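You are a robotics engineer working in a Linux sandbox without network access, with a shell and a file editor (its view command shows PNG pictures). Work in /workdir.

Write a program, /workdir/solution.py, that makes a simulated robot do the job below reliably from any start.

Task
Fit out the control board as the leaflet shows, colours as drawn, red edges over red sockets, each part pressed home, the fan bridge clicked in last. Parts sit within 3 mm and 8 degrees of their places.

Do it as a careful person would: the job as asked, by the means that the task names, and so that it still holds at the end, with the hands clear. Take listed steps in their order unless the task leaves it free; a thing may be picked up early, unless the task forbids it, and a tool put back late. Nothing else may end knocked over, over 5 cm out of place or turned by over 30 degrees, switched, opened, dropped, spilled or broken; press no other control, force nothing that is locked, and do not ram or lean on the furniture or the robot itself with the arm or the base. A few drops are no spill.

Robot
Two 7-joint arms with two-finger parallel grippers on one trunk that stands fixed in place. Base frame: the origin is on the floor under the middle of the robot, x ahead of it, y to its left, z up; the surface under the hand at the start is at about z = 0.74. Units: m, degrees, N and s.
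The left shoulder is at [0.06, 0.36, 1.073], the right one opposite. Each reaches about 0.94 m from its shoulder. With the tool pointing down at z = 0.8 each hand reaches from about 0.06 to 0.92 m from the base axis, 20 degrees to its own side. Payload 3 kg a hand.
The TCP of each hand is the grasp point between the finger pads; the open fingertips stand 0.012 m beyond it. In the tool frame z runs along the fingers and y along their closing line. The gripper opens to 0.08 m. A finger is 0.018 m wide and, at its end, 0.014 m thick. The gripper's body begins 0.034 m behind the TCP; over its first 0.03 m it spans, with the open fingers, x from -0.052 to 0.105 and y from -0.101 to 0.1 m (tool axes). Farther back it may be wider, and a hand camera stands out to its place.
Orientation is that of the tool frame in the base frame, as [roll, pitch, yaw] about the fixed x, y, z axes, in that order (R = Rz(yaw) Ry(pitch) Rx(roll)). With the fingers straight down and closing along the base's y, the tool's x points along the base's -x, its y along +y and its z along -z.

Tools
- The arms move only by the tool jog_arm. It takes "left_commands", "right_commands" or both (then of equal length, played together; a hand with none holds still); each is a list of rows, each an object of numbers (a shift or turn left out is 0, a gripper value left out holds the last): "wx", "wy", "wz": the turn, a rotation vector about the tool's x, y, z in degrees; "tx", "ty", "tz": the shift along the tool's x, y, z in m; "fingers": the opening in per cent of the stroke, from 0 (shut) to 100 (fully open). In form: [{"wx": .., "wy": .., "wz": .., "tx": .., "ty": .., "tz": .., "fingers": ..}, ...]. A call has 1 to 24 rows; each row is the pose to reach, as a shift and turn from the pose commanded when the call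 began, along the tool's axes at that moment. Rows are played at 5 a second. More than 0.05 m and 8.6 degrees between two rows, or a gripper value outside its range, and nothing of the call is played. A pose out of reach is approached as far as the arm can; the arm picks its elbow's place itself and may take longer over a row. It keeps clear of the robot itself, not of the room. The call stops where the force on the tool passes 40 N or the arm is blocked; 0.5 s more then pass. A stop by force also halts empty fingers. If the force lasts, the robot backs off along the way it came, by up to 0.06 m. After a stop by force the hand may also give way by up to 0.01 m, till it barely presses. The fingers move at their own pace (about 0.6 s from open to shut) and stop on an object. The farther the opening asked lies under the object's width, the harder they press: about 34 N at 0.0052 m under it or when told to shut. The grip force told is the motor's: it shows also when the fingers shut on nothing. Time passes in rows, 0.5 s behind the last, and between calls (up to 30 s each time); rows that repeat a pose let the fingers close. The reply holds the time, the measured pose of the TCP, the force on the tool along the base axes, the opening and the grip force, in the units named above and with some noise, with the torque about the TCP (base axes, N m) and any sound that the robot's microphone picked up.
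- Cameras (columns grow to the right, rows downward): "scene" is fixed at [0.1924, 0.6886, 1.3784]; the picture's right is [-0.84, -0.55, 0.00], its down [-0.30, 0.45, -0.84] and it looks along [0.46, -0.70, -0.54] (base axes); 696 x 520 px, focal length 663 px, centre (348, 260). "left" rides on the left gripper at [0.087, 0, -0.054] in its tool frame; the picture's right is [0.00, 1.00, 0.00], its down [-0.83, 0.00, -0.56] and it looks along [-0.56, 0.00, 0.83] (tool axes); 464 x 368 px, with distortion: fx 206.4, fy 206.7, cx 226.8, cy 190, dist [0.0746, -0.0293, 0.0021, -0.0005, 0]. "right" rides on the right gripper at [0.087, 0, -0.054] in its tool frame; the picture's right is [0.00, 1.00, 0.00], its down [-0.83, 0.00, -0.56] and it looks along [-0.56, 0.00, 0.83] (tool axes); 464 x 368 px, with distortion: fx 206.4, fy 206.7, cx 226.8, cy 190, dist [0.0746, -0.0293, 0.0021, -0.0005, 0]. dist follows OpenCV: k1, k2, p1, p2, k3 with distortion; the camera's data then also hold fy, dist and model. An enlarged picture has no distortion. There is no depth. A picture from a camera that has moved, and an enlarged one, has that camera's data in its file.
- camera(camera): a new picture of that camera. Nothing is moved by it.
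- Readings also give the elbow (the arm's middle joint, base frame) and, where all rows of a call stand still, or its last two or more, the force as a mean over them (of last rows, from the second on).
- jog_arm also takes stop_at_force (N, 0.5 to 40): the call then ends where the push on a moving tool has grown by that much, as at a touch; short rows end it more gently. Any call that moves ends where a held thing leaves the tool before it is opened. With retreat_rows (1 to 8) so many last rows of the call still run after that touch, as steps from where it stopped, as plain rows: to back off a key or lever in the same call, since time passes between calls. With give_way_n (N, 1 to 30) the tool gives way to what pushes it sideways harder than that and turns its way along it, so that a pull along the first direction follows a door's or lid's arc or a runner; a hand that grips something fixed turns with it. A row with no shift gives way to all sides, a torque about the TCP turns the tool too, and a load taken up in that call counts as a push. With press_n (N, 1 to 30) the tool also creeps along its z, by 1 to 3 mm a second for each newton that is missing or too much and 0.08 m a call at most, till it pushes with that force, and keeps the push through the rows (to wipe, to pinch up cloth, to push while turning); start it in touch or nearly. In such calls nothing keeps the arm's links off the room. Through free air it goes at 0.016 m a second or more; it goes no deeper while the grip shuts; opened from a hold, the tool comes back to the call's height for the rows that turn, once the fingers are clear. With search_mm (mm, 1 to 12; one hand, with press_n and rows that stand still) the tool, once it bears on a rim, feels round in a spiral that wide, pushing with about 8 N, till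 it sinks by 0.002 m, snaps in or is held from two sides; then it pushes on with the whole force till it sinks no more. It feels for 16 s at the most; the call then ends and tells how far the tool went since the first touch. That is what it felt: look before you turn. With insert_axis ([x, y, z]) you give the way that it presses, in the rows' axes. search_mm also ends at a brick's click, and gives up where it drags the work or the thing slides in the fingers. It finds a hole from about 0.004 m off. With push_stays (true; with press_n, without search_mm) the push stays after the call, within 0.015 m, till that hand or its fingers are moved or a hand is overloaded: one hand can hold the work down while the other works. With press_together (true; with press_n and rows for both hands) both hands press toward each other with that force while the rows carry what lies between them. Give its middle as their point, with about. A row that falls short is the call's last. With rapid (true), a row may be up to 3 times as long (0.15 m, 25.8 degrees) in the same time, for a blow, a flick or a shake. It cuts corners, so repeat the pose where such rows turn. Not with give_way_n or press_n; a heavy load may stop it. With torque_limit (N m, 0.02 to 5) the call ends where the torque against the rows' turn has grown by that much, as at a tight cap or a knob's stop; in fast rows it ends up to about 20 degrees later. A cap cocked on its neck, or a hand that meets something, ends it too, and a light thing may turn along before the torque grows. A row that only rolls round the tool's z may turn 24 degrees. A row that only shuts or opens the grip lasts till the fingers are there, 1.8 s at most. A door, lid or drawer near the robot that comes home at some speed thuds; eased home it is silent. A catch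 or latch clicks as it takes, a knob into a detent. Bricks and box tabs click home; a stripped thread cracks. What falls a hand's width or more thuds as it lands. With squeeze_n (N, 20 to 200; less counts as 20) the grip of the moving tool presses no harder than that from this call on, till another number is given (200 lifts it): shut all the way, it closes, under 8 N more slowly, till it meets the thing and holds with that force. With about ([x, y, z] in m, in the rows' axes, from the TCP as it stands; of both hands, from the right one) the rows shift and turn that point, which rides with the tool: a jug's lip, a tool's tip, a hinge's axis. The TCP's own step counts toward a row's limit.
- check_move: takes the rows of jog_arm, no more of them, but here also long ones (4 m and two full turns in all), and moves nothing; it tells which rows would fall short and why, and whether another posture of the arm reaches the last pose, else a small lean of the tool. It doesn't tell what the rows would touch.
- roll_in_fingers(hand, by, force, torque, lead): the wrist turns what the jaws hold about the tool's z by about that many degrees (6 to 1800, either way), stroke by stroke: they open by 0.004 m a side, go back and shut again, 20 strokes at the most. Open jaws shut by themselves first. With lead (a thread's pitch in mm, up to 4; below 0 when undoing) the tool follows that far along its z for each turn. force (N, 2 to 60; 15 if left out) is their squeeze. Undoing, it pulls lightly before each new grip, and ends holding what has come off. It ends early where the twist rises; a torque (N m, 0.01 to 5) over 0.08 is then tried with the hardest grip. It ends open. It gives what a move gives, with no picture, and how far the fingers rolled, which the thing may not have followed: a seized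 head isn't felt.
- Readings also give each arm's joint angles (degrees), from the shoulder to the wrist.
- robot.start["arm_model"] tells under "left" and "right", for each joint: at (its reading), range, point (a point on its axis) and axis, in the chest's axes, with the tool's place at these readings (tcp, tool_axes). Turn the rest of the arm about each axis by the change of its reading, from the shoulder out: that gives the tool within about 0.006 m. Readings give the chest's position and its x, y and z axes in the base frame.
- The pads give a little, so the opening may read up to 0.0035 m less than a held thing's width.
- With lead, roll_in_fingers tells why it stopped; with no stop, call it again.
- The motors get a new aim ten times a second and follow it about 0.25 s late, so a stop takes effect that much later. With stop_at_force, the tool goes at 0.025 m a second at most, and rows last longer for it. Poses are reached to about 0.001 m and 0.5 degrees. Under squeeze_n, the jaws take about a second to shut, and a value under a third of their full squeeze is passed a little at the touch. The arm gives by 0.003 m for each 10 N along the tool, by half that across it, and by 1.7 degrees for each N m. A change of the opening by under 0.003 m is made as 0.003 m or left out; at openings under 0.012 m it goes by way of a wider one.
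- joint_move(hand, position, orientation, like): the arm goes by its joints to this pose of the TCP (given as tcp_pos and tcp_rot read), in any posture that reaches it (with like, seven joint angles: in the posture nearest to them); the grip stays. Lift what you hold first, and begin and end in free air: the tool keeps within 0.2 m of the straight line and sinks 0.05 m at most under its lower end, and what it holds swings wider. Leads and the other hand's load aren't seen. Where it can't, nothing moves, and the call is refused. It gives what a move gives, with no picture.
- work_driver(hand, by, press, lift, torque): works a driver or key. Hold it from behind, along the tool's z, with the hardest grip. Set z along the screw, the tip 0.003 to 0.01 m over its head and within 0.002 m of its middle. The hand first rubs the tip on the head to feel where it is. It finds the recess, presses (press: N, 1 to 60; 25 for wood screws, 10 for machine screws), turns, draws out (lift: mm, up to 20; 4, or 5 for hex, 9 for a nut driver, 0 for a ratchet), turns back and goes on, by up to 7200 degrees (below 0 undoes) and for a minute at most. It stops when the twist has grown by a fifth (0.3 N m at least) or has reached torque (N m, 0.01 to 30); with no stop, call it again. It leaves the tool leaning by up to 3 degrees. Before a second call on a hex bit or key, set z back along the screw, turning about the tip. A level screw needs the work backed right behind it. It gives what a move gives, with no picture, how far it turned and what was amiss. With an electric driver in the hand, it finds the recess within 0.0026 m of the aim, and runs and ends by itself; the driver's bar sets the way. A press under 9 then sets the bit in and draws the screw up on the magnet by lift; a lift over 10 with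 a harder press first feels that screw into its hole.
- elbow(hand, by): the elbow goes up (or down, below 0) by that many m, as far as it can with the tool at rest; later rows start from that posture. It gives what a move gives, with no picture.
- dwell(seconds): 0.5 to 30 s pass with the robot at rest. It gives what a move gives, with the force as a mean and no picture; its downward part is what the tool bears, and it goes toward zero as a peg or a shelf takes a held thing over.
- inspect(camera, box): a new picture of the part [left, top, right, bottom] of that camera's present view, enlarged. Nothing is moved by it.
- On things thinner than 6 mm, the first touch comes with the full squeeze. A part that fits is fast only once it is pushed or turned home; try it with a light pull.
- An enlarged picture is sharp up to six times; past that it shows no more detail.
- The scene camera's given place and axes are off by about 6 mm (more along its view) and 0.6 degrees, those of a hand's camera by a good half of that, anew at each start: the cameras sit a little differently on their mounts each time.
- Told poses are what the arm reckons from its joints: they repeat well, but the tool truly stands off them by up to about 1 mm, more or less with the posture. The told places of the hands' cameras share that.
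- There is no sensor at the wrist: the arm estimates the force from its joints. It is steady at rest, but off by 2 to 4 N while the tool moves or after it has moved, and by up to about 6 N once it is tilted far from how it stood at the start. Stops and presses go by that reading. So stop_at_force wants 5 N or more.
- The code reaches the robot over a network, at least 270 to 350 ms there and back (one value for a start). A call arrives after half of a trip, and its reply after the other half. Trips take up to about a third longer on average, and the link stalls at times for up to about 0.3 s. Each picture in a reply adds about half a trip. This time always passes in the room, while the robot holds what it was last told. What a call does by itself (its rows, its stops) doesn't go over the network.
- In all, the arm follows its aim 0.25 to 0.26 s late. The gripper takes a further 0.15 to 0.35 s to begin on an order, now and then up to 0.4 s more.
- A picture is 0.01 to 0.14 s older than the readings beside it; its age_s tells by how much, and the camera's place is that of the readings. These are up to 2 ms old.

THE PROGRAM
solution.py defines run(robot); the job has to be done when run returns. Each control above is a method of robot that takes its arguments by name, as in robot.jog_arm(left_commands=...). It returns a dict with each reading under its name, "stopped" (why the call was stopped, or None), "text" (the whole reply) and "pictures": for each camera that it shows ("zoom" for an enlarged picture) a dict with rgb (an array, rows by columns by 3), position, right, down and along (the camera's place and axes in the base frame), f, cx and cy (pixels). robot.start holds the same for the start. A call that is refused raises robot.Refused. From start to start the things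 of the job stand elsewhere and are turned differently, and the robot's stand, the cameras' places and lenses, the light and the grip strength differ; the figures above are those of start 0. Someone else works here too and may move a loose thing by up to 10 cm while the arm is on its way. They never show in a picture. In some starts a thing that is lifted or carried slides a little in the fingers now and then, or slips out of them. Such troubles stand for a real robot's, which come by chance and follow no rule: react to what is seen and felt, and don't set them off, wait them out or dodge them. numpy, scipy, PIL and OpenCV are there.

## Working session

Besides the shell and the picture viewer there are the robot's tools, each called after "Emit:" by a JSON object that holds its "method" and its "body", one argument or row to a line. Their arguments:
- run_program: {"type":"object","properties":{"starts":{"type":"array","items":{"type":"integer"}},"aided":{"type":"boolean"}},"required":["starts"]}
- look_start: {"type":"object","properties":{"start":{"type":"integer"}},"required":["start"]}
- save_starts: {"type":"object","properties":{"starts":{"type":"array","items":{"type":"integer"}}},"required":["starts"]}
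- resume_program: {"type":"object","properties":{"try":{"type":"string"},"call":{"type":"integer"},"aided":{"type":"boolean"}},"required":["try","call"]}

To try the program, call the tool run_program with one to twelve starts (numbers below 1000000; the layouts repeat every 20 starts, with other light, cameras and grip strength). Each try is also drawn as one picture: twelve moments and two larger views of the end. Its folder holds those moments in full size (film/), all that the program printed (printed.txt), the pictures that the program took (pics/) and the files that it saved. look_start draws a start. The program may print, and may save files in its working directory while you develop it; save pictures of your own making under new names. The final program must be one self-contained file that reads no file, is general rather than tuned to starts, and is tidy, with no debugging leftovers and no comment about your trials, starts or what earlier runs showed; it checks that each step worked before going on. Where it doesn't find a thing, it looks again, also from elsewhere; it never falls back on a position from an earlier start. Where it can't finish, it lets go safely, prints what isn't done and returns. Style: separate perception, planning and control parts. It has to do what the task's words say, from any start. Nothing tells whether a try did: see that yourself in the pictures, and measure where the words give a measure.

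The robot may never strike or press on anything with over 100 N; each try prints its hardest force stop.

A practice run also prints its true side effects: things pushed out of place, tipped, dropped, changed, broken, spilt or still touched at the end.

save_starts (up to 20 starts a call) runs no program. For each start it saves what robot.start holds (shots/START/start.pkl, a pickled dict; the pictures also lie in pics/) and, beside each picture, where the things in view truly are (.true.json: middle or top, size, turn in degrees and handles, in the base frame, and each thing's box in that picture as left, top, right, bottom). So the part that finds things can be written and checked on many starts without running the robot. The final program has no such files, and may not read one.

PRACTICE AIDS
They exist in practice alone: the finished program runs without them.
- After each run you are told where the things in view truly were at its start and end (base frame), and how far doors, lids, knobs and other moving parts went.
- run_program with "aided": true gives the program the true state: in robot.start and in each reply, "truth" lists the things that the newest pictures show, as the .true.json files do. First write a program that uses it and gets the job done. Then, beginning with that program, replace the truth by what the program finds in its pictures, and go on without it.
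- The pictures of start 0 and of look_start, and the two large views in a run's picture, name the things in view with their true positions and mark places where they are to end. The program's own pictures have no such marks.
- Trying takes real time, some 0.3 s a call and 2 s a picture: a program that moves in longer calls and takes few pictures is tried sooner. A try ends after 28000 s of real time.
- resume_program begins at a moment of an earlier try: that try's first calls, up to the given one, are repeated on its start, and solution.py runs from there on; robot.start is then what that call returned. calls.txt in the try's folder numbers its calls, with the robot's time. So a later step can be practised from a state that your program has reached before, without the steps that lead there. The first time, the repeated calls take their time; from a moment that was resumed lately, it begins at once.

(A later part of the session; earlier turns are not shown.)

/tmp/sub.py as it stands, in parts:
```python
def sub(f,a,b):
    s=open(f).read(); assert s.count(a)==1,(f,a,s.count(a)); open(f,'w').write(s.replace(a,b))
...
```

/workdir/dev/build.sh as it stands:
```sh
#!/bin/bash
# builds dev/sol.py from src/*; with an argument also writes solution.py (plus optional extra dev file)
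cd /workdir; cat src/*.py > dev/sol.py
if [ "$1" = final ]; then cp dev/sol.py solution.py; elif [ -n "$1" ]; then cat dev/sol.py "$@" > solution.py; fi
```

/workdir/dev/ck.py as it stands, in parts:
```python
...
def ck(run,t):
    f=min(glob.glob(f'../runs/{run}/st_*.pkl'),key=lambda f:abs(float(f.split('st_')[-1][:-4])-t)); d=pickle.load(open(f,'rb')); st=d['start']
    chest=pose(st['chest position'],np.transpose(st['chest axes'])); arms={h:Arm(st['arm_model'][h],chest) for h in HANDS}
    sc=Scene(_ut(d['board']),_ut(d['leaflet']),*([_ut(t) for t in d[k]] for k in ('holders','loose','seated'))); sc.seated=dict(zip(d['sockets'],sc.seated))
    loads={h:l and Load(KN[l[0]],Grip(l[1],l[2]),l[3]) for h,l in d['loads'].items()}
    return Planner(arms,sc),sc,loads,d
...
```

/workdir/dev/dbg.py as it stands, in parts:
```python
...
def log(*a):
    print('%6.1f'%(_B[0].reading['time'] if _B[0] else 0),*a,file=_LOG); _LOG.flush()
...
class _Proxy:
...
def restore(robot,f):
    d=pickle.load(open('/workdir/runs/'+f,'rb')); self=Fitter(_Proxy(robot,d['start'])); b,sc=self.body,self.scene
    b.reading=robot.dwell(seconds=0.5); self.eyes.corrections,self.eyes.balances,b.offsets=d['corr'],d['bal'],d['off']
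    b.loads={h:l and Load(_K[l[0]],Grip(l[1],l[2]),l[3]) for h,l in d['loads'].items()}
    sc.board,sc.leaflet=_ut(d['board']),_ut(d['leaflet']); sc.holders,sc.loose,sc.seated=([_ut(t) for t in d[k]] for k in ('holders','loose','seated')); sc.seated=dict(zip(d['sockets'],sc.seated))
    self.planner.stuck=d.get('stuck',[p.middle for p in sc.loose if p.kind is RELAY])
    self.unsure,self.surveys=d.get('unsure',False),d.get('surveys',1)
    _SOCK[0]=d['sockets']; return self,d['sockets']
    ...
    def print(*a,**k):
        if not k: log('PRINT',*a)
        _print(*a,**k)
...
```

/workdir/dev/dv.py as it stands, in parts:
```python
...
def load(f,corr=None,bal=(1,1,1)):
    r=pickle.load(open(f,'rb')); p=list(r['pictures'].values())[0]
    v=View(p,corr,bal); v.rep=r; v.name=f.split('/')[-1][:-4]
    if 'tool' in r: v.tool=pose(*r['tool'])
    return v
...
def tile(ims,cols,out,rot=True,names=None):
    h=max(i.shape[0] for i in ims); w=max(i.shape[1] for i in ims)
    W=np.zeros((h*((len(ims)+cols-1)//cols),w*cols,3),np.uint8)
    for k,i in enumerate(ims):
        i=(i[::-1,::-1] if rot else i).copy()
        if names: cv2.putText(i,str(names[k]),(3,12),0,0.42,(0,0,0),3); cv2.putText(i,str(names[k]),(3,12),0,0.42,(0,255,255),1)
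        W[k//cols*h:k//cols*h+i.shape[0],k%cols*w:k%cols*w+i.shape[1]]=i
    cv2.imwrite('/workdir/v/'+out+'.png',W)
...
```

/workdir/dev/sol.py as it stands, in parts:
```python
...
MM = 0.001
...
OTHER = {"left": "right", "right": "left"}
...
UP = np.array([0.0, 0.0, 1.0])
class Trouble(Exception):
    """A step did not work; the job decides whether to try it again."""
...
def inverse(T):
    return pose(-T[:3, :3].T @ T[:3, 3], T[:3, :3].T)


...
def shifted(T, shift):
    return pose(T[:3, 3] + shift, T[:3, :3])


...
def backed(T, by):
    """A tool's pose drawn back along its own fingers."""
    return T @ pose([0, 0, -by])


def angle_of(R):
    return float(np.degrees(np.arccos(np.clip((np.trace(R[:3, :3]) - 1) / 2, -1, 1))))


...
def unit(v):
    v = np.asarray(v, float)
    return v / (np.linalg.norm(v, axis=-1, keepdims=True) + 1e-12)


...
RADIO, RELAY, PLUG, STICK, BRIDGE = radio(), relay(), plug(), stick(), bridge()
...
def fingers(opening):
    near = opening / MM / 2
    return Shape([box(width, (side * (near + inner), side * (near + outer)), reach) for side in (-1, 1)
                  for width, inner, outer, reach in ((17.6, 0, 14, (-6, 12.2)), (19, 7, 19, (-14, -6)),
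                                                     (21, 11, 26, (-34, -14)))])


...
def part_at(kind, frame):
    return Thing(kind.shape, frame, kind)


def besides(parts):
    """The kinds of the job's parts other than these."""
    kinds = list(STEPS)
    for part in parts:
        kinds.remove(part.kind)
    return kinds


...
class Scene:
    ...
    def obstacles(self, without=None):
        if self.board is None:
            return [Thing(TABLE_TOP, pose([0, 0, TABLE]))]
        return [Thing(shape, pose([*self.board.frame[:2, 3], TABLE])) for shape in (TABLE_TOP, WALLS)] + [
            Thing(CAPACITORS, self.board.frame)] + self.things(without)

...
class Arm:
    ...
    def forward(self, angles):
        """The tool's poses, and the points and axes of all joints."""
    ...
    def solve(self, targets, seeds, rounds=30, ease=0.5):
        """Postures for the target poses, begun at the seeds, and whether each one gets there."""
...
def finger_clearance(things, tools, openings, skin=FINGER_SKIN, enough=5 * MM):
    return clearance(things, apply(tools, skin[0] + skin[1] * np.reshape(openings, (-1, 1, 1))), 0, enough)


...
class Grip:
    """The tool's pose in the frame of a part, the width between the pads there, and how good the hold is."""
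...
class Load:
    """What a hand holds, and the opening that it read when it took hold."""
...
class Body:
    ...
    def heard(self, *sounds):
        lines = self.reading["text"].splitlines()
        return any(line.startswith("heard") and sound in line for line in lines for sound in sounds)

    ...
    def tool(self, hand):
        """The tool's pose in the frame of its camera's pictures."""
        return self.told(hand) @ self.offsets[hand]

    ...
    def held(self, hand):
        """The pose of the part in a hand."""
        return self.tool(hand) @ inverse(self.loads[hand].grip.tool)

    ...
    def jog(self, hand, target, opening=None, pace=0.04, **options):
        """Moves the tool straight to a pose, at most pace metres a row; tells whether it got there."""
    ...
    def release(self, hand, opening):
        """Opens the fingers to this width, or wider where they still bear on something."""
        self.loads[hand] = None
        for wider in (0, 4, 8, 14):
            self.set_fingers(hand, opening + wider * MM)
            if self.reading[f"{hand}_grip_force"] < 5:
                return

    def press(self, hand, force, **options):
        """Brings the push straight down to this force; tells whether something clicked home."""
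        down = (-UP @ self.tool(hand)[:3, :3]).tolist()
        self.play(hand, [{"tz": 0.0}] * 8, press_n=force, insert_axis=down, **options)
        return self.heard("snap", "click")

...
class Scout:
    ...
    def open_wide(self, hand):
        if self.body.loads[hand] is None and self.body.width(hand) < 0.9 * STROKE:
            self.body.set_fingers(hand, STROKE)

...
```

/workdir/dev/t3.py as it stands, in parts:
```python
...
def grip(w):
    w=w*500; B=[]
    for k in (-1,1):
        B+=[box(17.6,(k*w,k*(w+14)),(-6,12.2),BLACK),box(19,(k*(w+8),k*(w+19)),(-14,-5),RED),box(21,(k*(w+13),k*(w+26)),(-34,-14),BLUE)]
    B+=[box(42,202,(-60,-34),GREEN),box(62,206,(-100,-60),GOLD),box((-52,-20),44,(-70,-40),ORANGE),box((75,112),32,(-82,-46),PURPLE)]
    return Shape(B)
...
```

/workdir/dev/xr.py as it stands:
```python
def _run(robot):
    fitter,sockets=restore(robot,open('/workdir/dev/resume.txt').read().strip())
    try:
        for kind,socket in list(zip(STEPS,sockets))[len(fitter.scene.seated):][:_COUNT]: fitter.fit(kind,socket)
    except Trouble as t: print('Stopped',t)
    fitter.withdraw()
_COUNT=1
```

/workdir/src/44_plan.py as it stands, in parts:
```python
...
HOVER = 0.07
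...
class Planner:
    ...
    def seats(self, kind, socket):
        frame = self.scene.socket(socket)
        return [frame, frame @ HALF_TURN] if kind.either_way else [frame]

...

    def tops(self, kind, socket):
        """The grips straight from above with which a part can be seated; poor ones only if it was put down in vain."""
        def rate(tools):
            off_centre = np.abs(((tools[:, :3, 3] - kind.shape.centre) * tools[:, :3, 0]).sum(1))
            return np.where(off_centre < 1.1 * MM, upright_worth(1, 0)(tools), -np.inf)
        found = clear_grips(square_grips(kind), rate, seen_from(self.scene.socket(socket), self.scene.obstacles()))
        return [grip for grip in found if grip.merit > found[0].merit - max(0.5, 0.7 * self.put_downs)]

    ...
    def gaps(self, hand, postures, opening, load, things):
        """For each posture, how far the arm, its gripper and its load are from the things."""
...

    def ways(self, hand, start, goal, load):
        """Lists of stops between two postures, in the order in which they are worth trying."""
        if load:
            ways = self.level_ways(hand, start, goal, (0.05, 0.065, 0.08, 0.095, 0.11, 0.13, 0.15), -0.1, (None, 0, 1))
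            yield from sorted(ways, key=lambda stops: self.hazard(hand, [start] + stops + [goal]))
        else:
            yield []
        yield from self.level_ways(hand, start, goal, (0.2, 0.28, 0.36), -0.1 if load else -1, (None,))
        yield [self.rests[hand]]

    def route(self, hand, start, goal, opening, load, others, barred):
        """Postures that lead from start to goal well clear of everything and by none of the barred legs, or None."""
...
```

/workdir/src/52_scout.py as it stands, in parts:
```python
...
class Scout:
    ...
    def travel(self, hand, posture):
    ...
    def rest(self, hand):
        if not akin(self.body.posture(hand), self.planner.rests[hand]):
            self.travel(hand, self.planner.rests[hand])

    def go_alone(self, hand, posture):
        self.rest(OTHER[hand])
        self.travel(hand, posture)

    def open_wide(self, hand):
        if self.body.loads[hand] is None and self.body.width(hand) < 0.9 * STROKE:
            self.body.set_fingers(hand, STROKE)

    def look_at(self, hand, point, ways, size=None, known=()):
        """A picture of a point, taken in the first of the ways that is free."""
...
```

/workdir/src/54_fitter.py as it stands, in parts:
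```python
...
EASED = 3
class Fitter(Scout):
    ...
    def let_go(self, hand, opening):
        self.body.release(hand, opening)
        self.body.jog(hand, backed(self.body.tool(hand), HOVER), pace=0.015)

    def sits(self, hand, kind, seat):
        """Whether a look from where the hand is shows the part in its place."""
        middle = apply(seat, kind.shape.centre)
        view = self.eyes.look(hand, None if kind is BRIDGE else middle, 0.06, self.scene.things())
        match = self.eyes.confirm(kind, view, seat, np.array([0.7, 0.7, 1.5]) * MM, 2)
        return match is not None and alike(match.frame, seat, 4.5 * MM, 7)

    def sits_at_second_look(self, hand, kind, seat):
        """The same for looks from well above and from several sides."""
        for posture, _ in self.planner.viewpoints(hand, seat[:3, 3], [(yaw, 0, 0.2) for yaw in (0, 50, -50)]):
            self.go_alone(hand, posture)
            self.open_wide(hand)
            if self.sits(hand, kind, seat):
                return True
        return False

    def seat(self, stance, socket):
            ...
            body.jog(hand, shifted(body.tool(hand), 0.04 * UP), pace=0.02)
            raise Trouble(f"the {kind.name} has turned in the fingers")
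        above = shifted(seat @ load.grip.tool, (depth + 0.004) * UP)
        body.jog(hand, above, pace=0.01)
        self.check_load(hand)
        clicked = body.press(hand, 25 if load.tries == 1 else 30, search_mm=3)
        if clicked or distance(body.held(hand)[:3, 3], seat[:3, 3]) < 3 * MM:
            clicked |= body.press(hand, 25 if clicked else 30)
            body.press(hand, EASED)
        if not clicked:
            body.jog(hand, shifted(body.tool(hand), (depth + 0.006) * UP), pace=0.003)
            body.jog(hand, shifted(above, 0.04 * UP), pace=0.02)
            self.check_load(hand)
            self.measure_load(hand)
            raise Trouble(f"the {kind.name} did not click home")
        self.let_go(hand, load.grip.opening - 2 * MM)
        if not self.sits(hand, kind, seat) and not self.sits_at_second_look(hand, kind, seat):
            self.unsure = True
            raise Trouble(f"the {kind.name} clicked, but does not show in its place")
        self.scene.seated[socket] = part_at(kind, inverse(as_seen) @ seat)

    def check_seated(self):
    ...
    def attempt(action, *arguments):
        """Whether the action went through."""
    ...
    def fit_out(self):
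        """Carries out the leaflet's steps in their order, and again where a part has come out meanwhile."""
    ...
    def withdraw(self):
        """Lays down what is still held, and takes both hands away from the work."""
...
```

```bash
cd /workdir; cat /tmp/sub.py; python - <<'E'
import sys; sys.path.insert(0,'/tmp')
from sub import *
sub('src/44_plan.py','''    def ways(self, hand, start, goal, load):
''','''    def sidesteps(self, hand, posture):
        """Postures with the tool shifted aside or upward, in all directions; the nearer ones come first."""
        arm = self.arms[hand]
        ways = [unit(way) for way in itertools.product((1, 0, -1), (1, 0, -1), (1, 0)) if any(way)]
        tools = np.array([shifted(arm.forward(posture)[0][0], far * way) for far in (0.08, 0.16) for way in ways])
        postures, reached = arm.solve(tools, np.tile(posture, (len(tools), 1)), 14, 0.1)
        return postures[reached]

    def ways(self, hand, start, goal, load):
''')
sub('src/44_plan.py','''        yield [self.rests[hand]]
''','''        yield [self.rests[hand]]
        yield from ([stop] for end in (start, goal) for stop in self.sidesteps(hand, end))
''')
sub('src/52_scout.py','''    def go_alone(self, hand, posture):
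        self.rest(OTHER[hand])
        self.travel(hand, posture)
''','''    def go_alone(self, hand, posture):
        """Goes to a posture with the other hand at rest; makes way for that one first where it is hemmed in."""
        try:
            self.rest(OTHER[hand])
        except Trouble:
            self.rest(hand)
            self.rest(OTHER[hand])
        self.travel(hand, posture)
''')
E
dev/build.sh; cd dev; cat > t62.py <<'E'
from ck import *
pl,sc,loads,d=ck('039_start300',1025.2)
hh,htool,hpost,hover,sh,stool,spost,gt,gw=pickle.load(open('/tmp/a300.pkl','rb'))
part=[p for p in sc.loose if p.kind is RELAY][0]; sc.loose.remove(part)
rng=np.random.default_rng(0)
for lift in (0.012,0.052,0.03):
 for k in range(4):
  sp=pl.arms[sh].solve(np.array([shifted(stool,lift*UP+rng.normal(0,0.003,3))]),[spost+rng.normal(0,0.1,7)],14,0.0)[0][0]
  limbs=pl.limbs(sh,sp,gw)+[part_at(RELAY,shifted(part.frame,lift*UP))]
  for off in (0.008,):
    st=pl.arms[hh].solve(np.array([backed(htool,HOVER-off)]),[hover+rng.normal(0,0.1,7)],14,0.0)[0][0]
    t0=time.time(); r=pl.route(hh,st,pl.rests[hh],0,None,limbs,[]); t1=time.time()-t0
    r2=pl.route(hh,pl.rests[hh],st,0,None,limbs,[])
    r3=pl.route(sh,sp,pl.rests[sh],gw,Load(RELAY,Grip(gt,gw),gw),pl.limbs(hh,st,0),[])
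    print(lift,off,r is not None and len(r),'%.2f'%t1, 1000*pl.gaps(hh,np.array([st]),0,None,sc.obstacles()+limbs),'in',r2 is not None and len(r2),'other',r3 is not None and len(r3))
E
OMP_NUM_THREADS=1 python t62.py
```

```text
def sub(f,a,b):
    s=open(f).read(); assert s.count(a)==1,(f,a,s.count(a)); open(f,'w').write(s.replace(a,b))
def cut(f,a,b,new):
    s=open(f).read(); i=s.index(a); j=s.index(b,i+1) if b else len(s); open(f,'w').write(s[:i]+new+s[j:])
0.012 0.008 3 0.36 [19.57] in 3 other 5
0.012 0.008 4 0.11 [17.25] in 4 other 5
0.012 0.008 4 0.12 [18.18] in 4 other 6
0.012 0.008 4 0.07 [16.67] in 4 other 3
0.052 0.008 3 0.19 [22.22] in 3 other 5
0.052 0.008 3 0.14 [16.17] in 3 other 5
0.052 0.008 3 0.14 [18.7] in 3 other 5
0.052 0.008 3 0.14 [16.31] in 3 other 5
0.03 0.008 3 0.18 [18.49] in 2 other 3
0.03 0.008 4 0.05 [16.67] in 4 other 3
0.03 0.008 3 0.16 [18.72] in 2 other 3
0.03 0.008 3 0.17 [19.2] in 2 other 3
```

```bash
cd /workdir; ls -t runs | head -3; cat runs/$(ls -t runs | head -1)/log.txt | cut -c1-900; cat runs/$(ls -t runs | head -1)/printed.txt | cut -c1-700 | head -30; sed -n 545,556p runs/039_start317/calls.txt
```

```text
040_start317
039_start317
039_start320
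1177.9 start [0.6746, -0.051, 0.7961] [-179.3, -0.1, -87.8] [12.5, 1.7, 4.2] [-0.04, -0.3, -1.06] 0.0413 37.6 []
1180.4   press CLICK 30 [] [-0.5  0.4 -1.7] [-0.7 -0.4  2.8] 0.0413
1180.4 30 [0.6749, -0.0513, 0.7946] [-179.3, 0.0, -87.5] [3.8, -3.1, 28.0] [-0.01, 0.08, -0.79] 0.0413 37.8 ["right joints allow a turn about the tool's z of: [210.0, -170.0]", 'heard: snap']
1182.9   press NOCLICK 3 [] [-0.5  0.5 -1.6] [-0.7 -0.4  2.8] 0.0413
1182.9 3 [0.6748, -0.0513, 0.7947] [-179.3, 0.0, -87.5] [14.7, 3.1, 1.9] [0.05, -0.26, -0.8] 0.0413 38.6 ["right joints allow a turn about the tool's z of: [210.0, -170.0]"]
1184.3 dwell [0.6748, -0.0513, 0.7947] [-179.3, 0.0, -87.5] [14.7, 3.0, 2.0] [0.08, -0.24, -0.78] 0.0413 37.8 []
1186.7 released [0.675, -0.0513, 0.7948] [-179.5, 0.0, -87.4] [1.1, 0.2, -0.2] [-0.05, 0.12, 0.07] 0.047 0.0 ["right joints allow a turn about the tool's z of: [210.0, -170.0]"]
1188.0 dwell [0.675, -0.0513, 0.7947] [-179.5, 0.0, -87.4] [1.1, 0.2, -0.1] [-0.05, 0.11, 0.07] 0.047 0.1 []
1189.9    play right {} ['heard: pop'] [-0.4, 0.7, 0.4]
1189.9    jog short right [-2.2  6.6  3.7] [-0.1  0.4 -1.5]
1189.9 back [0.6677, -0.0495, 0.8609] [-179.6, -0.4, -85.9] [-0.4, 0.7, 0.4] [0.07, -0.03, 0.17] 0.047 0.1 ["right joints allow a turn about the tool's z of: [210.0, -170.0]", 'heard: pop']
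1189.9 END real 450
time: 1174.7
left_tcp_pos: [0.3601, 0.4, 1.0302]
left_tcp_rot: [-179.9, 0.2, -179.8]
left_contact_force: [-0.4, -1.2, -2.1]
left_mean force: [-0.48, -1.14, -1.84]
left_ft_torque: [-0.09, -0.05, 0.1]
left_width: 0.0203
left_grip_force: 0.1
left_joint angles: [-5.5, -44.0, -2.2, 164.0, -1.6, 59.8, -6.1]
left_elbow: [-0.1002, 0.3479, 1.358]
right_tcp_pos: [0.6747, -0.0509, 0.796]
right_tcp_rot: [-179.2, -0.1, -87.8]
right_contact_force: [12.8, 1.9, 4.2]
right_mean force: [1.22, 1.66, 6.96]
right_ft_torque: [-0.05, -0.3, -1.03]
right_width: 0.0413
right_grip_force: 37.7
right_joint angles: [19.0, 45.7, 8.8, 93.5, -10.3, 41.0, -59.3]
right_elbow: [0.324, -0.2558, 1.2349]
right joints allow a turn about the tool's z of: [210.0, -170.0]
the right tool went since the first touch: [-0.001, -0.0007, -0.0003]
chest position: [0.0003, -0.0, 1.0729]
chest axes: [[1.0, 0.0, -0.0002], [0.0, 1.0, 0.0], [0.0002, 0.0, 1.0]]
545 1150.5 s joint_move
546 1151.9 s joint_move
547 1153.3 s jog_arm
548 1153.7 s camera
549 1155.1 s camera
550 1156.7 s jog_arm
551 1174.7 s jog_arm
552 1177.2 s jog_arm
553 1179.7 s jog_arm
554 1181.9 s jog_arm
555 1183.8 s jog_arm
556 1184.2 s camera
```

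```bash
cd /workdir; cat src/12_things.py; grep -h -A4 "SEAT .* 11$" runs/039_*/log.txt runs/037_*/log.txt | grep press | cut -c1-120 | head -60
```

```text
@dataclass(eq=False)
class Kind:
    """A kind of part. Its frame has z up and lies where the part meets the rim of its socket."""
    name: str
    shape: Shape
    colour: int
    holds: list
    either_way: bool


def module(row, width, colour, body, fine=None):
    """A small circuit board with a red edge on two rows of pins."""
    pins = [box(about(side * row / 2, 0.82), about((n - 3.5) * 2.54, 0.82), (-6.1, 0), GOLD)
            for side in (-1, 1) for n in range(8)]
    return Shape(body + [box((3.25 - width / 2, width / 2), 22.75, (2.3, 4), colour),
                         box((-0.3 - width / 2, 3.25 - width / 2), 23.1, (2.3, 4.05), RED),
                         box(about(-row / 2, 2.5), 18.85, (0, 2.3), RED),
                         box(about(row / 2, 2.5), 18.85, (0, 2.3), BLACK)] + pins, fine)


def driver(name, colour):
    sink = box(12.15, 12.75, (4, 17.45), colour)
    fins = [box(about(n * 2.73, 1.24), 12.75, (6.95, 17.45), colour) for n in range(-2, 3)]
    fine = module(12.85, 18.45, PALE, fins + [box(12.15, 12.75, (4, 6.95), colour)])
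    return Kind(name, module(12.85, 18.45, PALE, [sink], fine), colour, [sink, box(18.8, 23, (2.4, 4))], False)


def radio():
    can = box(16.1, 18.1, (4, 13.35), PALE, 0.8)
    return Kind("radio module", module(20, 25.6, BLUE, [can]), BLUE, [can, box(26, 23, (2.4, 4))], False)


def relay():
    body = box(21.95, 15.95, (0, 23.9), ORANGE, 1)
    blades = [box(about(x, 0.75), about(y, 4.2), (-7.9, 0), GOLD) for x in (-6, 6) for y in (-3.25, 3.25)]
    return Kind("relay", Shape([body] + blades), ORANGE, [body], True)


def plug():
    body, nose = box(15.6, (-10.5, 3.8), (0, 14), GREEN, 0.7), box(14, 6.6, (-7, 0.7), GREEN)
    tip = box(14, 6.6, (-8, -3), GREEN, 1)
    windows = [box(about(x, 3.4), (-10.7, -9.8), (3.1, 6.5), BLACK) for x in (-5.1, 0, 5.1)]
    screws = [box(about(x, 3), about(-5, 3), (13.5, 14.3)) for x in (-5.1, 0, 5.1)]
    return Kind("terminal plug", Shape([body, nose, tip] + windows + screws), GREEN, [body, nose], False)


def fuse(name, colour):
    body, cap = box(17.9, 3.95, (0, 10.2), colour, 0.3), box(19.2, 5.25, (10.2, 12.55), colour, 0.5)
    blades = [box(about(x, 5.2), 0.7, (-6.5, 0)) for x in (-4.7, 4.7)]
    return Kind(name, Shape([body, cap] + blades), colour, [box(19.2, 5.25, (0, 12.55))], True)


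def stick():
    body = box(17, 8, (0, 30.15), PURPLE, 1.5)
    return Kind("firmware stick", Shape([body, box(12, 4.5, (-10.5, 0), PALE)]), PURPLE, [body], True)


def bridge():
    boxes = []
    for side in (-1, 1):
        boxes += [box((side * 47, side * 83.8), 41.9, (25.9, 29.5), ORANGE, 0.5),
                  box(94, (side * 18.2, side * 20.95), (25.9, 29.5), ORANGE, 0.5),
                  box(about(side * 25, 40.1), 40.1, (29.5, 40), BLACK, 0.8),
                  box(about(side * 80, 8.1), 20, (-6, 25.9), ORANGE, 0.3)]
    ends = [box((side * 48, side * 74), 41.9, (25.9, 29.5)) for side in (-1, 1)]
    return Kind("fan bridge", Shape(boxes), ORANGE, [box(90, 41.9, (25.9, 40))] + ends, True)


BLUE_DRIVER, GOLD_DRIVER = driver("blue stepper driver", BLUE), driver("gold stepper driver", GOLD)
RED_FUSE, YELLOW_FUSE = fuse("red fuse", RED), fuse("yellow fuse", GOLD)
RADIO, RELAY, PLUG, STICK, BRIDGE = radio(), relay(), plug(), stick(), bridge()
STEPS = [BLUE_DRIVER] * 3 + [GOLD_DRIVER, RADIO, RELAY, PLUG, PLUG, YELLOW_FUSE, RED_FUSE, STICK, BRIDGE]

PCB_TOP = 18.0
SOCKET_HEIGHT = {"driver": 7.4, "radio": 7.4, "relay": 8.8, "plug": 8.8, "fuse": 9.0, "stick": 12.8, "bridge": 7.7}
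BOARD_SOCKETS = ([("driver", x, 40) for x in (-48, -16, 16, 48)] + [("radio", 40, -4), ("relay", -62, -2)]
                 + [("plug", x, -49) for x in (-76, -38)] + [("fuse", x, -49) for x in (4, 42)]
                 + [("stick", 81, -30), ("bridge", 0, 40)])
HOLDER_SOCKETS = {
    "left": [("driver", -52, 28), ("plug", 0, 28), ("driver", 52, 28),
             ("driver", -52, -28), ("plug", 0, -28), ("relay", 52, -28)],
    "right": [("radio", -52, 28), ("fuse", 0, 28), ("fuse", -52, -28), ("driver", 0, -28), ("stick", 52, -28)]}


def socket_boxes(name, x, y, floor, colour=NONE):
    pieces = {"driver": [(-6.38, 5.65, 23.4, RED), (6.38, 5.65, 23.4, BLACK)],
              "radio": [(-10, 5.65, 23.4, RED), (10, 5.65, 23.4, BLACK)],
              "relay": [(-6, 5.6, 15.35, BLACK), (6, 5.6, 15.35, BLACK)],
              "bridge": [(-80, 14.6, 26.55, BLACK), (80, 14.6, 26.55, BLACK)],
              "plug": [(0, 18.2, 11, NONE)], "fuse": [(0, 19.1, 5.7, colour)], "stick": [(0, 16.6, 9.1, NONE)]}
    return [box(about(x + offset, width), about(y, length), (floor, floor + SOCKET_HEIGHT[name]), paint)
            for offset, width, length, paint in pieces[name]]


def board_shape(fuse_colours=(NONE, NONE)):
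    boxes = [box(229.5, 159.5, (0, 7.3), BLUE, 1.5), box(190, 130, (7.3, PCB_TOP - 1.6)),
             box(199.8, 139.8, (PCB_TOP - 1.6, PCB_TOP), GREEN)]
    paints = iter(fuse_colours)
    for name, x, y in BOARD_SOCKETS:
        boxes += socket_boxes(name, x, y, PCB_TOP, next(paints) if name == "fuse" else NONE)
        if name == "plug":
            boxes.append(box(about(x, 18.2), about(y + 6.5, 1.8), (PCB_TOP, PCB_TOP + 13.8)))
    return Shape(boxes)


def holder_shape(side):
    return Shape([box(160, 110, (0, 4))] + [b for s in HOLDER_SOCKETS[side] for b in socket_boxes(*s, 4)])


CAPACITORS = Shape([box(about(x, 7), about(19, 7), (PCB_TOP, PCB_TOP + 9)) for x in (-64, -32, 0, 32, 64)])
TABLE_TOP = Shape([box(3000, 3000, (-200, 0))])
WALLS = Shape([box(3000, (-900, -590), (0, 1500)), box((420, 900), 3000, (0, 1500))])
LEAFLET = Shape([box(424, (-2, 305), (-8, 1))])
LEAFLET_INK = Shape([box(424, (14, 305), (-8, 1))])
LEAFLET_LEAN = pose(rotation=turn("x", 60))
LEAFLET_PRINT = ["..++......................+........",
                 ".+#####++.+++++...........+++++....",
                 ".+######+.+++++++++..+....++++++++.",
                 ".+######..++++++++++++++..++++++++.",
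                 "...+++#+.+++++++++++++++++++++++++.",
                 ".............+++.+++++++++++++++++.",
                 "........++......+++...+++++......+.",
                 ".......+++......++....+++++......+.",
                 "............+++++++++++++++++......",
                 "...+++.....+++++++++++++++++++++...",
                 "...++++++..+++++++++++++++++++++...",
                 "...++++++.++++++++++++++++++++++...",
                 "..+++++++.++++++++++++++++++++++...",
                 "..+++++++...++++++..++++++.++++....",
                 ".+......+....+++...................",
                 "............#####++.....########...",
                 "...+#++....+#######+....#+####+#...",
                 "..++++++...#########....########...",
                 "..++++++...########+....########...",
                 ".+++++++...++######+....########...",
                 "....++++........+++.....########..."]

MOUNT = pose([0.087, 0, -0.0536], axes([-0.8275, 0, -0.5615], [-0.5615, 0, 0.8275]))
STROKE, FINGERTIP = 0.08, 0.0122
PALM = Shape([box(42, 202, (-60, -34)), box(62, 206, (-100, -60)), box((-52, -20), 42, (-72, -42)),
              box((78, 108), 30, (-80, -47)), box((30, 80), 16, (-96, -62))])


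def fingers(opening):
    near = opening / MM / 2
    return Shape([box(width, (side * (near + inner), side * (near + outer)), reach) for side in (-1, 1)
                  for width, inner, outer, reach in ((17.6, 0, 14, (-6, 12.2)), (19, 7, 19, (-14, -6)),
                                                     (21, 11, 26, (-34, -14)))])


def pads(opening):
    """The black finger pads, as far as they show the hand's camera clean edges."""
    near = opening / MM / 2
    return Shape([box(width, (side * (near + inner), side * (near + outer)), reach, colour) for side in (-1, 1)
                  for width, inner, outer, reach, colour in ((17.4, 2, 9.46, (-5.2, 10.05), BLACK),
                                                             (17.6, -0.5, 2, (-5.4, 11), NONE),
                                                             (19, 7.6, 22, (-30, -4.8), NONE))])
1165.0   press CLICK 25 ['search_mm'] [-1.3 -0.5 -1.8] [ 0.3  0.3 -0.1] 0.041
1167.4   press NOCLICK 25 [] [-1.4 -0.6 -1.9] [0.1 0.3 0. ] 0.041
1093.6   press CLICK 25 ['search_mm'] [ 1.3 -1.  -2.1] [-0.9  0.4 -0.2] 0.0412
1096.0   press NOCLICK 25 [] [ 1.3 -1.1 -2.1] [-0.9  0.4 -0.2] 0.0412
1127.2   press CLICK 25 ['search_mm'] [-0.6  0.1 -1. ] [-0.  -0.2  0.2] 0.0408
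1129.7   press NOCLICK 25 [] [-0.6  0.1 -1. ] [-0.  -0.2  0.2] 0.0408
1246.6   press CLICK 25 ['search_mm'] [-0.7 -0.  -1.8] [-0.6 -0.2 -0. ] 0.0409
1249.0   press NOCLICK 25 [] [-0.7 -0.1 -2. ] [-0.5 -0.2 -0. ] 0.0409
1310.5   press CLICK 25 ['search_mm'] [0.7 0.3 1.4] [-0.8  0.1  0. ] 0.0409
1313.0   press NOCLICK 25 [] [0.7 0.3 1.3] [-0.8  0.1  0. ] 0.0409
1282.1   press NOCLICK 25 ['search_mm'] [ 0.2 -0.6 -0.2] [-0.1 -0.   0.1] 0.0409
1284.7   press CLICK 30 [] [ 0.3 -0.4 -2.4] [-0.3 -0.1  0.1] 0.0409
1002.5   press CLICK 25 ['search_mm'] [ 0.7 -0.2 -0.8] [ 0.2  0.2 -0.2] 0.0409
1004.9   press NOCLICK 25 [] [ 0.7 -0.3 -0.9] [ 0.2  0.2 -0.2] 0.0409
1174.7   press NOCLICK 25 ['search_mm'] [-0.8  0.5  0.1] [-0.7 -0.1  2.5] 0.0413
1177.2   press CLICK 30 [] [-1.2 -0.  -1.2] [-0.6 -0.2  2.7] 0.0413
1055.1   press NOCLICK 25 ['search_mm'] [ 0.2 -1.  -0.2] [-0.2 -0.4  0.3] 0.0408
1057.5   press CLICK 30 [] [ 0.7 -0.9 -2.8] [-0.3 -0.6  0.3] 0.0408
1326.6   press CLICK 25 ['search_mm'] [ 0.5  0.1 -1.9] [ 0.2 -1.   0.1] 0.0409
1329.0   press NOCLICK 25 [] [ 0.7 -0.1 -2. ] [ 0.1 -1.1  0.1] 0.0409
1339.0   press CLICK 25 ['search_mm'] [ 0.6  0.1 -1.1] [-0.3 -0.   0.1] 0.0409
1341.4   press NOCLICK 25 [] [ 0.6  0.1 -1.1] [-0.2 -0.   0.1] 0.0409
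1691.7   press CLICK 25 ['search_mm'] [-0.5  0.2 -1.6] [-0.1  0.5 -0.3] 0.0408
1694.2   press NOCLICK 25 [] [-0.8  0.3 -2.5] [-0.   0.5 -0.2] 0.0408
1206.1   press CLICK 25 ['search_mm'] [ 0.7  0.4 -1. ] [-0.1  0.  -0.1] 0.0411
1208.5   press NOCLICK 25 [] [ 0.8  0.1 -1.2] [-0.4 -0.2 -0.2] 0.0411
1278.0   press CLICK 25 ['search_mm'] [-0.4  0.5 -1.2] [-0.1 -0.2 -0.4] 0.0407
1280.4   press NOCLICK 25 [] [-0.4  0.5 -1.2] [-0.1 -0.2 -0.4] 0.0407
1427.6    play right {} ['hardest press of base, trunk or arm so far: 33 N'] [-0.7, -1.7, 1.2]
1433.5    play right {} ['hardest press of base, trunk or arm so far: 33 N'] [0.1, 0.5, 0.0]
1415.1   press CLICK 25 ['search_mm'] [-0.2  0.2 -1.1] [-0.   0.1 -0. ] 0.0408
1417.5   press NOCLICK 25 [] [-0.2  0.1 -1.1] [-0. -0. -0.] 0.0408
1289.8   press CLICK 25 ['search_mm'] [ 0.3 -0.7 -1.1] [ 0.5 -0.3  0.4] 0.0394
1292.2   press NOCLICK 25 [] [ 0.3 -0.7 -1.1] [ 0.5 -0.3  0.4] 0.0394
1459.9   press CLICK 25 ['search_mm'] [ 0.1  0.8 -1.4] [-0.2 -0.4  0. ] 0.0409
1462.4   press NOCLICK 25 [] [ 0.1  0.7 -1.4] [-0.2 -0.4  0. ] 0.0409
1783.2   press NOCLICK 25 ['search_mm'] [ 0.3  0.9 -0.3] [0.3 0.1 0.5] 0.0409
1785.6   press CLICK 30 [] [-0.3  0.4 -2.1] [0.1 0.2 0.5] 0.0409
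1543.4   press CLICK 25 ['search_mm'] [ 0.2  1.3 -1.3] [ 0.2  0.3 -0.1] 0.0409
1545.8   press NOCLICK 25 [] [ 0.1  1.3 -1.4] [ 0.1  0.3 -0.1] 0.0409
1690.9   press CLICK 25 ['search_mm'] [-0.1  0.4 -2.8] [0.4 0.4 0.1] 0.0408
1693.4   press NOCLICK 25 [] [ 0.6  0.2 -4.6] [0.1 0.3 0. ] 0.0408
1255.4   press NOCLICK 25 ['search_mm'] [-0.7  0.  -0.4] [0.2 0.2 0.1] 0.0395
1257.8   press CLICK 30 [] [-0.7 -0.2 -1.6] [0.2 0.2 0.1] 0.0395
```

```bash
cd /workdir; cat > dev/xb.py <<'E'
def _show(b,tag):
    r=b.reading; log(tag,r['right_tcp_pos'],r['right_tcp_rot'],r['right_contact_force'],r['right_ft_torque'],r['right_width'],r['right_grip_force'],r['stopped'],[l for l in r['text'].split('\n') if l and not l.startswith(('left_','right_','chest','time','truth','right joints'))])
def _run(robot):
    fitter,sockets=restore(robot,'039_start317/st_1146.9.pkl'); b=fitter.body; _SEAT[0]=11
    _show(b,'start')
    b.press('right',30); _show(b,'30')
    b.press('right',3,give_way_n=3); _show(b,'3')
    b.release('right',0.0469); _show(b,'released')
    b.jog('right',backed(b.tool('right'),HOVER),pace=0.015); _show(b,'back')
E
dev/build.sh dev/dbg.py dev/xb.py
```

```text
(no output)
```

Emit:
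{"method": "resume_program", "body": {
  "try": "039_start317",
  "call": 551,
  "aided": true
}}

```text
start 317: the program ran to its end; ended at 1187 s after 5 calls; force stops 0; side effects: none; picture: runs/041_start317/film.png
truly, at the start (base frame, m): stepper driver middle [0.705, 0.118, 0.749], turned -112.0 degrees; terminal plug middle [0.744, -0.136, 0.747], turned 9.0 degrees; relay middle [0.573, 0.215, 0.752], turned 73.0 degrees; stepper driver middle [0.506, 0.255, 0.749], turned 170.0 degrees; terminal plug middle [0.806, 0.241, 0.747], turned -17.0 degrees; stepper driver middle [0.536, 0.038, 0.749], turned -105.0 degrees; blade fuse middle [0.544, -0.244, 0.756], turned -92.0 degrees; stepper driver middle [0.432, -0.072, 0.749], turned -146.0 degrees; firmware stick middle [0.54, -0.348, 0.766], turned -92.0 degrees; radio module middle [0.439, -0.233, 0.75], turned 123.0 degrees; blade fuse middle [0.598, -0.298, 0.756], turned -92.0 degrees; fan bridge middle [0.714, -0.276, 0.763], turned 102.0 degrees; parts holder middle [0.615, 0.185, 0.746], turned -90.0 degrees; parts holder middle [0.57, -0.297, 0.748], turned -92.0 degrees
truly, at the end (base frame, m): stepper driver middle [0.675, -0.066, 0.771], turned -90.0 degrees; terminal plug middle [0.583, -0.012, 0.77], turned -90.0 degrees; relay middle [0.633, 0.012, 0.775], turned 90.0 degrees; stepper driver middle [0.675, -0.002, 0.771], turned -90.0 degrees; terminal plug middle [0.583, 0.026, 0.77], turned -90.0 degrees; stepper driver middle [0.675, -0.098, 0.771], turned -90.0 degrees; blade fuse middle [0.586, -0.092, 0.77], turned -90.0 degrees; stepper driver middle [0.675, -0.034, 0.771], turned -90.0 degrees; firmware stick middle [0.605, -0.131, 0.78],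 turned -90.0 degrees; radio module middle [0.631, -0.09, 0.769], turned -90.0 degrees; blade fuse middle [0.586, -0.053, 0.77], turned -90.0 degrees; fan bridge middle [0.675, -0.05, 0.781], turned 90.0 degrees; leaflet middle [0.895, -0.058, 0.873], turned -86.0 degrees; parts holder middle [0.615, 0.186, 0.746], turned -90.0 degrees; parts holder middle [0.57, -0.298, 0.748], turned -92.0 degrees; folded teal t-shirt middle [0.643, 0.638, 0.769], turned -89.0 degrees
```

```bash
cd /workdir; cat runs/$(ls -t runs | head -1)/log.txt | cut -c1-600
```

```text
1178.0 start [0.6746, -0.051, 0.7961] [-179.3, -0.1, -87.8] [12.5, 1.7, 4.3] [-0.03, -0.28, -1.05] 0.0413 37.6 None []
1180.4   press CLICK 30 [] [-0.5  0.4 -1.7] [-0.7 -0.4  2.8] 0.0413
1180.4 30 [0.6749, -0.0513, 0.7946] [-179.3, 0.0, -87.5] [3.8, -3.1, 28.0] [-0.01, 0.08, -0.79] 0.0413 37.8 None ['heard: snap']
1182.9   press NOCLICK 3 ['give_way_n'] [-0.4  0.4 -1.6] [-0.5 -0.4  2.7] 0.0413
1182.9 3 [0.675, -0.0512, 0.7947] [-179.5, 0.0, -87.5] [3.1, 1.7, 2.6] [-0.07, 0.0, -0.73] 0.0413 38.6 None []
1185.1 released [0.675, -0.0512, 0.7947] [-179.7, 0.0, -87.4] [0.1, 0.8, -0.4] [0.01, -0.09, 0.05] 0.0472 0.1 None []
1187.1 back [0.6722, -0.0511, 0.8621] [-179.2, -0.1, -85.9] [-0.5, -1.4, -1.1] [0.26, -0.09, -0.04] 0.0472 0.1 None []
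1187.1 END real 18
```

```bash
cd /workdir; for f in runs/03[3-9]_*/log.txt; do awk -v f=$f '/SEAT/{s=$4} /press .* 3 \[\]/{p=NR; pl=$0} /jog short/ && NR<=p+3 && p>0 {print f, "sock",s, substr(pl,1,75), "|", substr($0,10,70)}' $f; done | sed 's/runs\///; s/\/log.txt//; s/ \+/ /g' | cut -c1-170 | head -50; cat runs/03[3-9]_*/log.txt | grep -c "press .* 3 \[\]"; grep -l "pop" runs/03[3-9]_*/log.txt
```

```text
037_start134 sock 1 389.7 press NOCLICK 3 [] [-1.5 0.4 -3.8] [ 0.7 1.1 -0.4] 0.0122 | jog short right [ 3.1 -0.5 3.2] [-0.4 0.3 0.1]
037_start136 sock 10 1707.9 press NOCLICK 3 [] [-0.1 2.3 -0.3] [ 0.1 -0.4 -0.3] 0.0164 | jog short right [ 1. -0.2 3.9] [0. 0.5 0. ]
039_start317 sock 11 1179.7 press NOCLICK 3 [] [-1.2 0.1 -1.1] [-0.6 -0.2 2.8] 0.0413 | jog short right [-2. 6.8 3.7] [-0.2 0.5 -1.5]
375
runs/035_start108/log.txt
runs/039_start317/log.txt
```

```bash
cd /workdir; python - <<'E'
import sys; sys.path.insert(0,'/tmp')
from sub import *
f='src/54_fitter.py'
sub(f,'''            body.press(hand, EASED)
''','''            body.press(hand, EASED, give_way_n=EASED)
''')
sub(f,'''        self.let_go(hand, load.grip.opening - 2 * MM)
        if not self.sits(hand, kind, seat) and not self.sits_at_second_look(hand, kind, seat):
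            self.unsure = True
            raise Trouble(f"the {kind.name} clicked, but does not show in its place")
        self.scene.seated[socket] = part_at(kind, inverse(as_seen) @ seat)
''','''        self.leave_seated(hand, socket, seat, inverse(as_seen) @ seat)

    def leave_seated(self, hand, socket, seen, frame):
        """Lets go of a part that has clicked home, and makes sure that it stays there."""
        load = self.body.loads[hand]
        self.let_go(hand, self.planner.widest(self.body.tool(hand), load.grip.opening - 2 * MM))
        if self.body.heard("pop"):
            self.scene.loose.append(part_at(load.kind, frame))
            raise Trouble(f"the {load.kind.name} came out again as the hand drew back")
        if not self.sits(hand, load.kind, seen) and not self.sits_at_second_look(hand, load.kind, seen):
            self.unsure = True
            raise Trouble(f"the {load.kind.name} clicked, but does not show in its place")
        self.scene.seated[socket] = part_at(load.kind, frame)
''')
sub(f,'''        """The same for looks from well above and from several sides."""
        for posture, _ in self.planner.viewpoints(hand, seat[:3, 3], [(yaw, 0, 0.2) for yaw in (0, 50, -50)]):
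            self.go_alone(hand, posture)
            self.open_wide(hand)
            if self.sits(hand, kind, seat):
                return True
        return False
''','''        """The same for looks from well above and from several sides; a part that is covered over can't have left."""
        viewpoints = self.planner.viewpoints(hand, seat[:3, 3], [(yaw, 0, 0.2) for yaw in (0, 50, -50)])
        for posture, _ in viewpoints:
            self.go_alone(hand, posture)
            self.open_wide(hand)
            if self.sits(hand, kind, seat):
                return True
        return not viewpoints
''')
sub('src/44_plan.py','''    def tops(self, kind, socket):
''','''    def widest(self, tool, opening):
        """The opening for letting go: wider than the given one where there is plenty of room round the fingers."""
        wider = opening + np.array([4, 8, 12, 16]) * MM
        gaps = finger_clearance(self.scene.obstacles(), np.tile(tool, (len(wider), 1, 1)), wider)
        return float(max(wider[gaps > 4 * MM], default=opening))

    def tops(self, kind, socket):
''')
E
cat > dev/xb.py <<'E'
def _run(robot):
    fitter,sockets=restore(robot,'039_start317/st_1146.9.pkl'); b=fitter.body; _SEAT[0]=11
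    b.press('right',30)
    b.press('right',3)
    seat=min(fitter.planner.seats(BRIDGE,11),key=lambda T:angle_of(inverse(T)@b.held('right')))
    log('widest',fitter.planner.widest(b.tool('right'),0.0469))
    fitter.planner.widest=lambda t,o:o
    fitter.attempt(fitter.leave_seated,'right',11,seat,seat)
    del fitter.planner.widest
    fitter.read_board=lambda: sockets
    fitter.fit_out()
    fitter.withdraw()
    log('left',[k.name for k in besides(fitter.scene.seated.values())])
E
dev/build.sh dev/dbg.py dev/xb.py
```

```text
(no output)
```

Emit:
{"method": "resume_program", "body": {
  "try": "039_start317",
  "call": 551,
  "aided": true
}}

```text
start 317: the program ran to its end; ended at 1250 s after 41 calls; force stops 0; side effects: none; picture: runs/042_start317/film.png
truly, at the start (base frame, m): stepper driver middle [0.705, 0.118, 0.749], turned -112.0 degrees; terminal plug middle [0.744, -0.136, 0.747], turned 9.0 degrees; relay middle [0.573, 0.215, 0.752], turned 73.0 degrees; stepper driver middle [0.506, 0.255, 0.749], turned 170.0 degrees; terminal plug middle [0.806, 0.241, 0.747], turned -17.0 degrees; stepper driver middle [0.536, 0.038, 0.749], turned -105.0 degrees; blade fuse middle [0.544, -0.244, 0.756], turned -92.0 degrees; stepper driver middle [0.432, -0.072, 0.749], turned -146.0 degrees; firmware stick middle [0.54, -0.348, 0.766], turned -92.0 degrees; radio module middle [0.439, -0.233, 0.75], turned 123.0 degrees; blade fuse middle [0.598, -0.298, 0.756], turned -92.0 degrees; fan bridge middle [0.714, -0.276, 0.763], turned 102.0 degrees; parts holder middle [0.615, 0.185, 0.746], turned -90.0 degrees; parts holder middle [0.57, -0.297, 0.748], turned -92.0 degrees
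truly, at the end (base frame, m): stepper driver middle [0.675, -0.066, 0.771], turned -90.0 degrees; terminal plug middle [0.583, -0.012, 0.77], turned -90.0 degrees; relay middle [0.633, 0.012, 0.775], turned 90.0 degrees; stepper driver middle [0.675, -0.002, 0.771], turned -90.0 degrees; terminal plug middle [0.583, 0.026, 0.77], turned -90.0 degrees; stepper driver middle [0.675, -0.098, 0.771], turned -90.0 degrees; blade fuse middle [0.586, -0.092, 0.77], turned -90.0 degrees; stepper driver middle [0.675, -0.034, 0.771], turned -90.0 degrees; firmware stick middle [0.605, -0.131, 0.78], turned -90.0 degrees; radio module middle [0.631, -0.09, 0.769], turned -90.0 degrees; blade fuse middle [0.586, -0.053, 0.77], turned -90.0 degrees; fan bridge middle [0.675, -0.05, 0.781], turned 90.0 degrees; parts holder middle [0.57, -0.298, 0.748], turned -92.0 degrees; parts holder middle [0.615, 0.186, 0.746], turned -90.0 degrees; folded teal t-shirt middle [0.643, 0.638, 0.769], turned -89.0 degrees
Trouble: the fan bridge came out again as the hand drew back.
```

```bash
cd /workdir; cat runs/$(ls -t runs | head -1)/log.txt | cut -c1-200
```

```text
1180.4   press CLICK 30 [] [-0.5  0.4 -1.7] [-0.7 -0.4  2.8] 0.0413
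1182.9   press NOCLICK 3 [] [-0.5  0.5 -1.6] [-0.7 -0.4  2.8] 0.0413
1182.9 widest 0.0629
1187.1    play right {} ['heard: pop'] [-0.6, -1.4, -1.1]
1187.1    jog short right [-2.6  7.   4.6] [-0.2  0.4 -1.5]
1187.1 PRINT Trouble: the fan bridge came out again as the hand drew back.
1187.1 PICK fan bridge right w41.9 lean0 own0 m1.24 at [ 0.   0.  30.5] close [0. 1. 0.]
1191.7   conf OK o001 s0.86 c0.94 [-1.  -0.5  1. ] [-0.4  0.9 -0. ] T err [ 0.1 -1.7  1.7] tilt 0/1
1197.7    shut right 0.0408
1197.7   closed right 0.0408 37.9 [-1.0, -0.4, -1.5]
1200.8   hand OK o002 s0.84 c0.96 [0.6 0.3 0.1] [-0.1 -1.1  0.2] T err [-1.  -1.3  0.7] tilt 0/0
1200.8 SEAT right 11
1206.7   hand OK o003 s0.87 c0.97 [0.  0.1 0.1] [ 0.2 -0.1 -0. ] T err [-0.1 -1.4  1.3] tilt 0/0
1206.7   board o004_board [0.1 0.6 0.3] [ 0.  -0.  -0.1] s0.82
1218.0   press NOCLICK 25 ['search_mm'] [-0.7  0.2  0.5] [0.1 0.2 0. ] 0.0408
1220.5   press CLICK 30 [] [-0.2  0.2 -1.2] [-0.  -0.1  0. ] 0.0408
1223.0   press NOCLICK 3 ['give_way_n'] [-0.2  0.2 -1.2] [-0.1 -0.1  0. ] 0.0408
1226.9   conf OK o005 s0.85 c0.93 [-0.7  0.3 -0.4] [-0.6  0.8  0. ] T err [-0.2 -1.6  1.6] tilt 0/1
1233.0   conf OK o006 s0.92 c0.86 [0.5 0.  0.9] [-0.3 -0.2 -0.2] T err [-0.2 -1.3  0.9] tilt 1/0
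1235.2   conf OK o007 s0.92 c0.73 [-0.4  0.7  2.1] [ 0.2 -0.2  0.1] T err [-0.9 -1.4  1.9] tilt 0/0
1237.2   conf OK o008 s0.86 c0.88 [ 0.  -0.4  1. ] [-0.4  0.   0.3] T err [-1.  -0.9  1. ] tilt 1/0
1239.5   conf OK o009 s0.86 c0.84 [0.5 0.5 1. ] [ 1.4 -0.3  0.6] T err [-0.2 -1.4  0.8] tilt 5/1
1242.1   conf OK o010 s0.82 c0.92 [ 0.1 -0.2  1.3] [ 0.4 -0.5 -0. ] T err [-0.5 -1.   1.3] tilt 0/1
1244.3   conf OK o011 s0.92 c0.93 [0.2 0.5 0.7] [-1.  -0.3  0.2] T err [-0.8 -1.7  0.8] tilt 0/1
1246.3   conf OK o012 s0.89 c0.95 [ 0.4 -0.4 -0.4] [-0.4 -0.1  0.2] T err [-0.7 -1.3  0.3] tilt 1/0
1249.9 left []
1249.9 END real 57
```

```bash
cd /workdir; for f in runs/03[3-9]_*/log.txt; do awk -v f=$f '/SEAT/{s=$4} /press .* 3 \[\]/{p=NR; pl=$0} /conf / && NR<=p+4 && p>0 {n=split($0,a,"tilt "); split(a[2],b,"/"); print s, b[1], f; p=0}' $f; done > /tmp/tilts; awk '{c[$1" "$2]++} END{for(k in c) print k, c[k]}' /tmp/tilts | sort -n -k1,1 -k2,2 | awk '{printf "%s:%s(%s) ", $1,$2,$3} END{print ""}'; awk '$2>=4' /tmp/tilts | head -30; grep -A7 "SEAT .* 7$" runs/039_start317/log.txt | cut -c1-150
```

```text
0:0(26) 0:1(8) 0:2(1) 0:3(1) 1:0(19) 1:1(13) 1:2(2) 2:0(24) 2:1(7) 2:3(1) 2:5(1) 3:0(28) 3:1(3) 3:2(2) 4:0(32) 4:1(1) 5:0(14) 5:1(14) 5:2(3) 5:3(1) 6:0(5) 6:1(9) 6:2(5) 6:3(5) 6:4(3) 6:5(5) 7:0(4) 7:1(10) 7:2(7) 7:3(5) 7:4(3) 7:5(2) 8:0(6) 8:1(17) 8:2(2) 9:0(20) 9:1(8) 9:2(1) 10:0(13) 10:1(9) 10:2(3) 11:0(25) 
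7 4 runs/035_start104/log.txt
6 4 runs/035_start108/log.txt
7 4 runs/035_start118/log.txt
7 5 runs/037_start120/log.txt
6 5 runs/037_start131/log.txt
6 5 runs/037_start136/log.txt
6 5 runs/037_start137/log.txt
6 5 runs/037_start139/log.txt
6 5 runs/039_start303/log.txt
7 4 runs/039_start312/log.txt
6 4 runs/039_start315/log.txt
6 4 runs/039_start316/log.txt
7 5 runs/039_start317/log.txt
2 5 runs/039_start318/log.txt
 945.5 SEAT left 7
 955.3   hand OK o080 s0.88 c0.79 [-0.1 -0.1 -1.3] [-0.2  0.4  0. ] T err [-0.9 -0.8 -0.5] tilt 0/0
 955.3   board o081_board [ 0.2  0.4 -0.7] [0.1 0.1 0.1] s0.61
 967.6   press NOCLICK 25 ['search_mm'] [ 0.3 -3.3  1.7] [ 1.1 -1.  -0. ] 0.0144
 970.6   hand OK o082 s0.84 c0.82 [0.  2.7 1.7] [ 3.6 -0.1  0.2] T err [ 0.2 -1.6  0.2] tilt 9/4
 970.6 PRINT Trouble: the terminal plug did not click home.
 970.6 SEAT left 7
 975.7   hand OK o083 s0.89 c0.80 [-0.  -0.3 -0.2] [ 2.   0.  -0.2] T err [-0.2 -1.5 -0.9] tilt 6/2
 975.7   board o084_board [ 0.2  0.6 -0.7] [0.1 0.  0.2] s0.56
 985.8   press CLICK 30 ['search_mm'] [ 0.2  1.9 -1.8] [0.1 0.1 0.4] 0.0142
 988.3   press NOCLICK 25 [] [ 0.8  2.8 -2.5] [0.2 0.  0.4] 0.0144
 990.7   press NOCLICK 3 [] [ 0.7  2.8 -2.4] [ 0.3 -0.1  0.4] 0.0144
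 994.5   conf OK o085 s0.85 c0.94 [ 0.2  0.8 -0.1] [ 1.2 -0.3  0.2] T err [ 0.5 -1.5 -0.9] tilt 5/1
 994.5 PICK yellow fuse right w5.2 lean0 own0 m1.20 at [-0.   0.  15.8] close [ 0. -1.  0.]
```

```bash
cd /workdir; ls runs/039_start300/st_11*; echo 039_start300/st_1127.4.pkl > dev/resume.txt; dev/build.sh dev/dbg.py dev/xr.py
```

```text
runs/039_start300/st_1127.4.pkl
```

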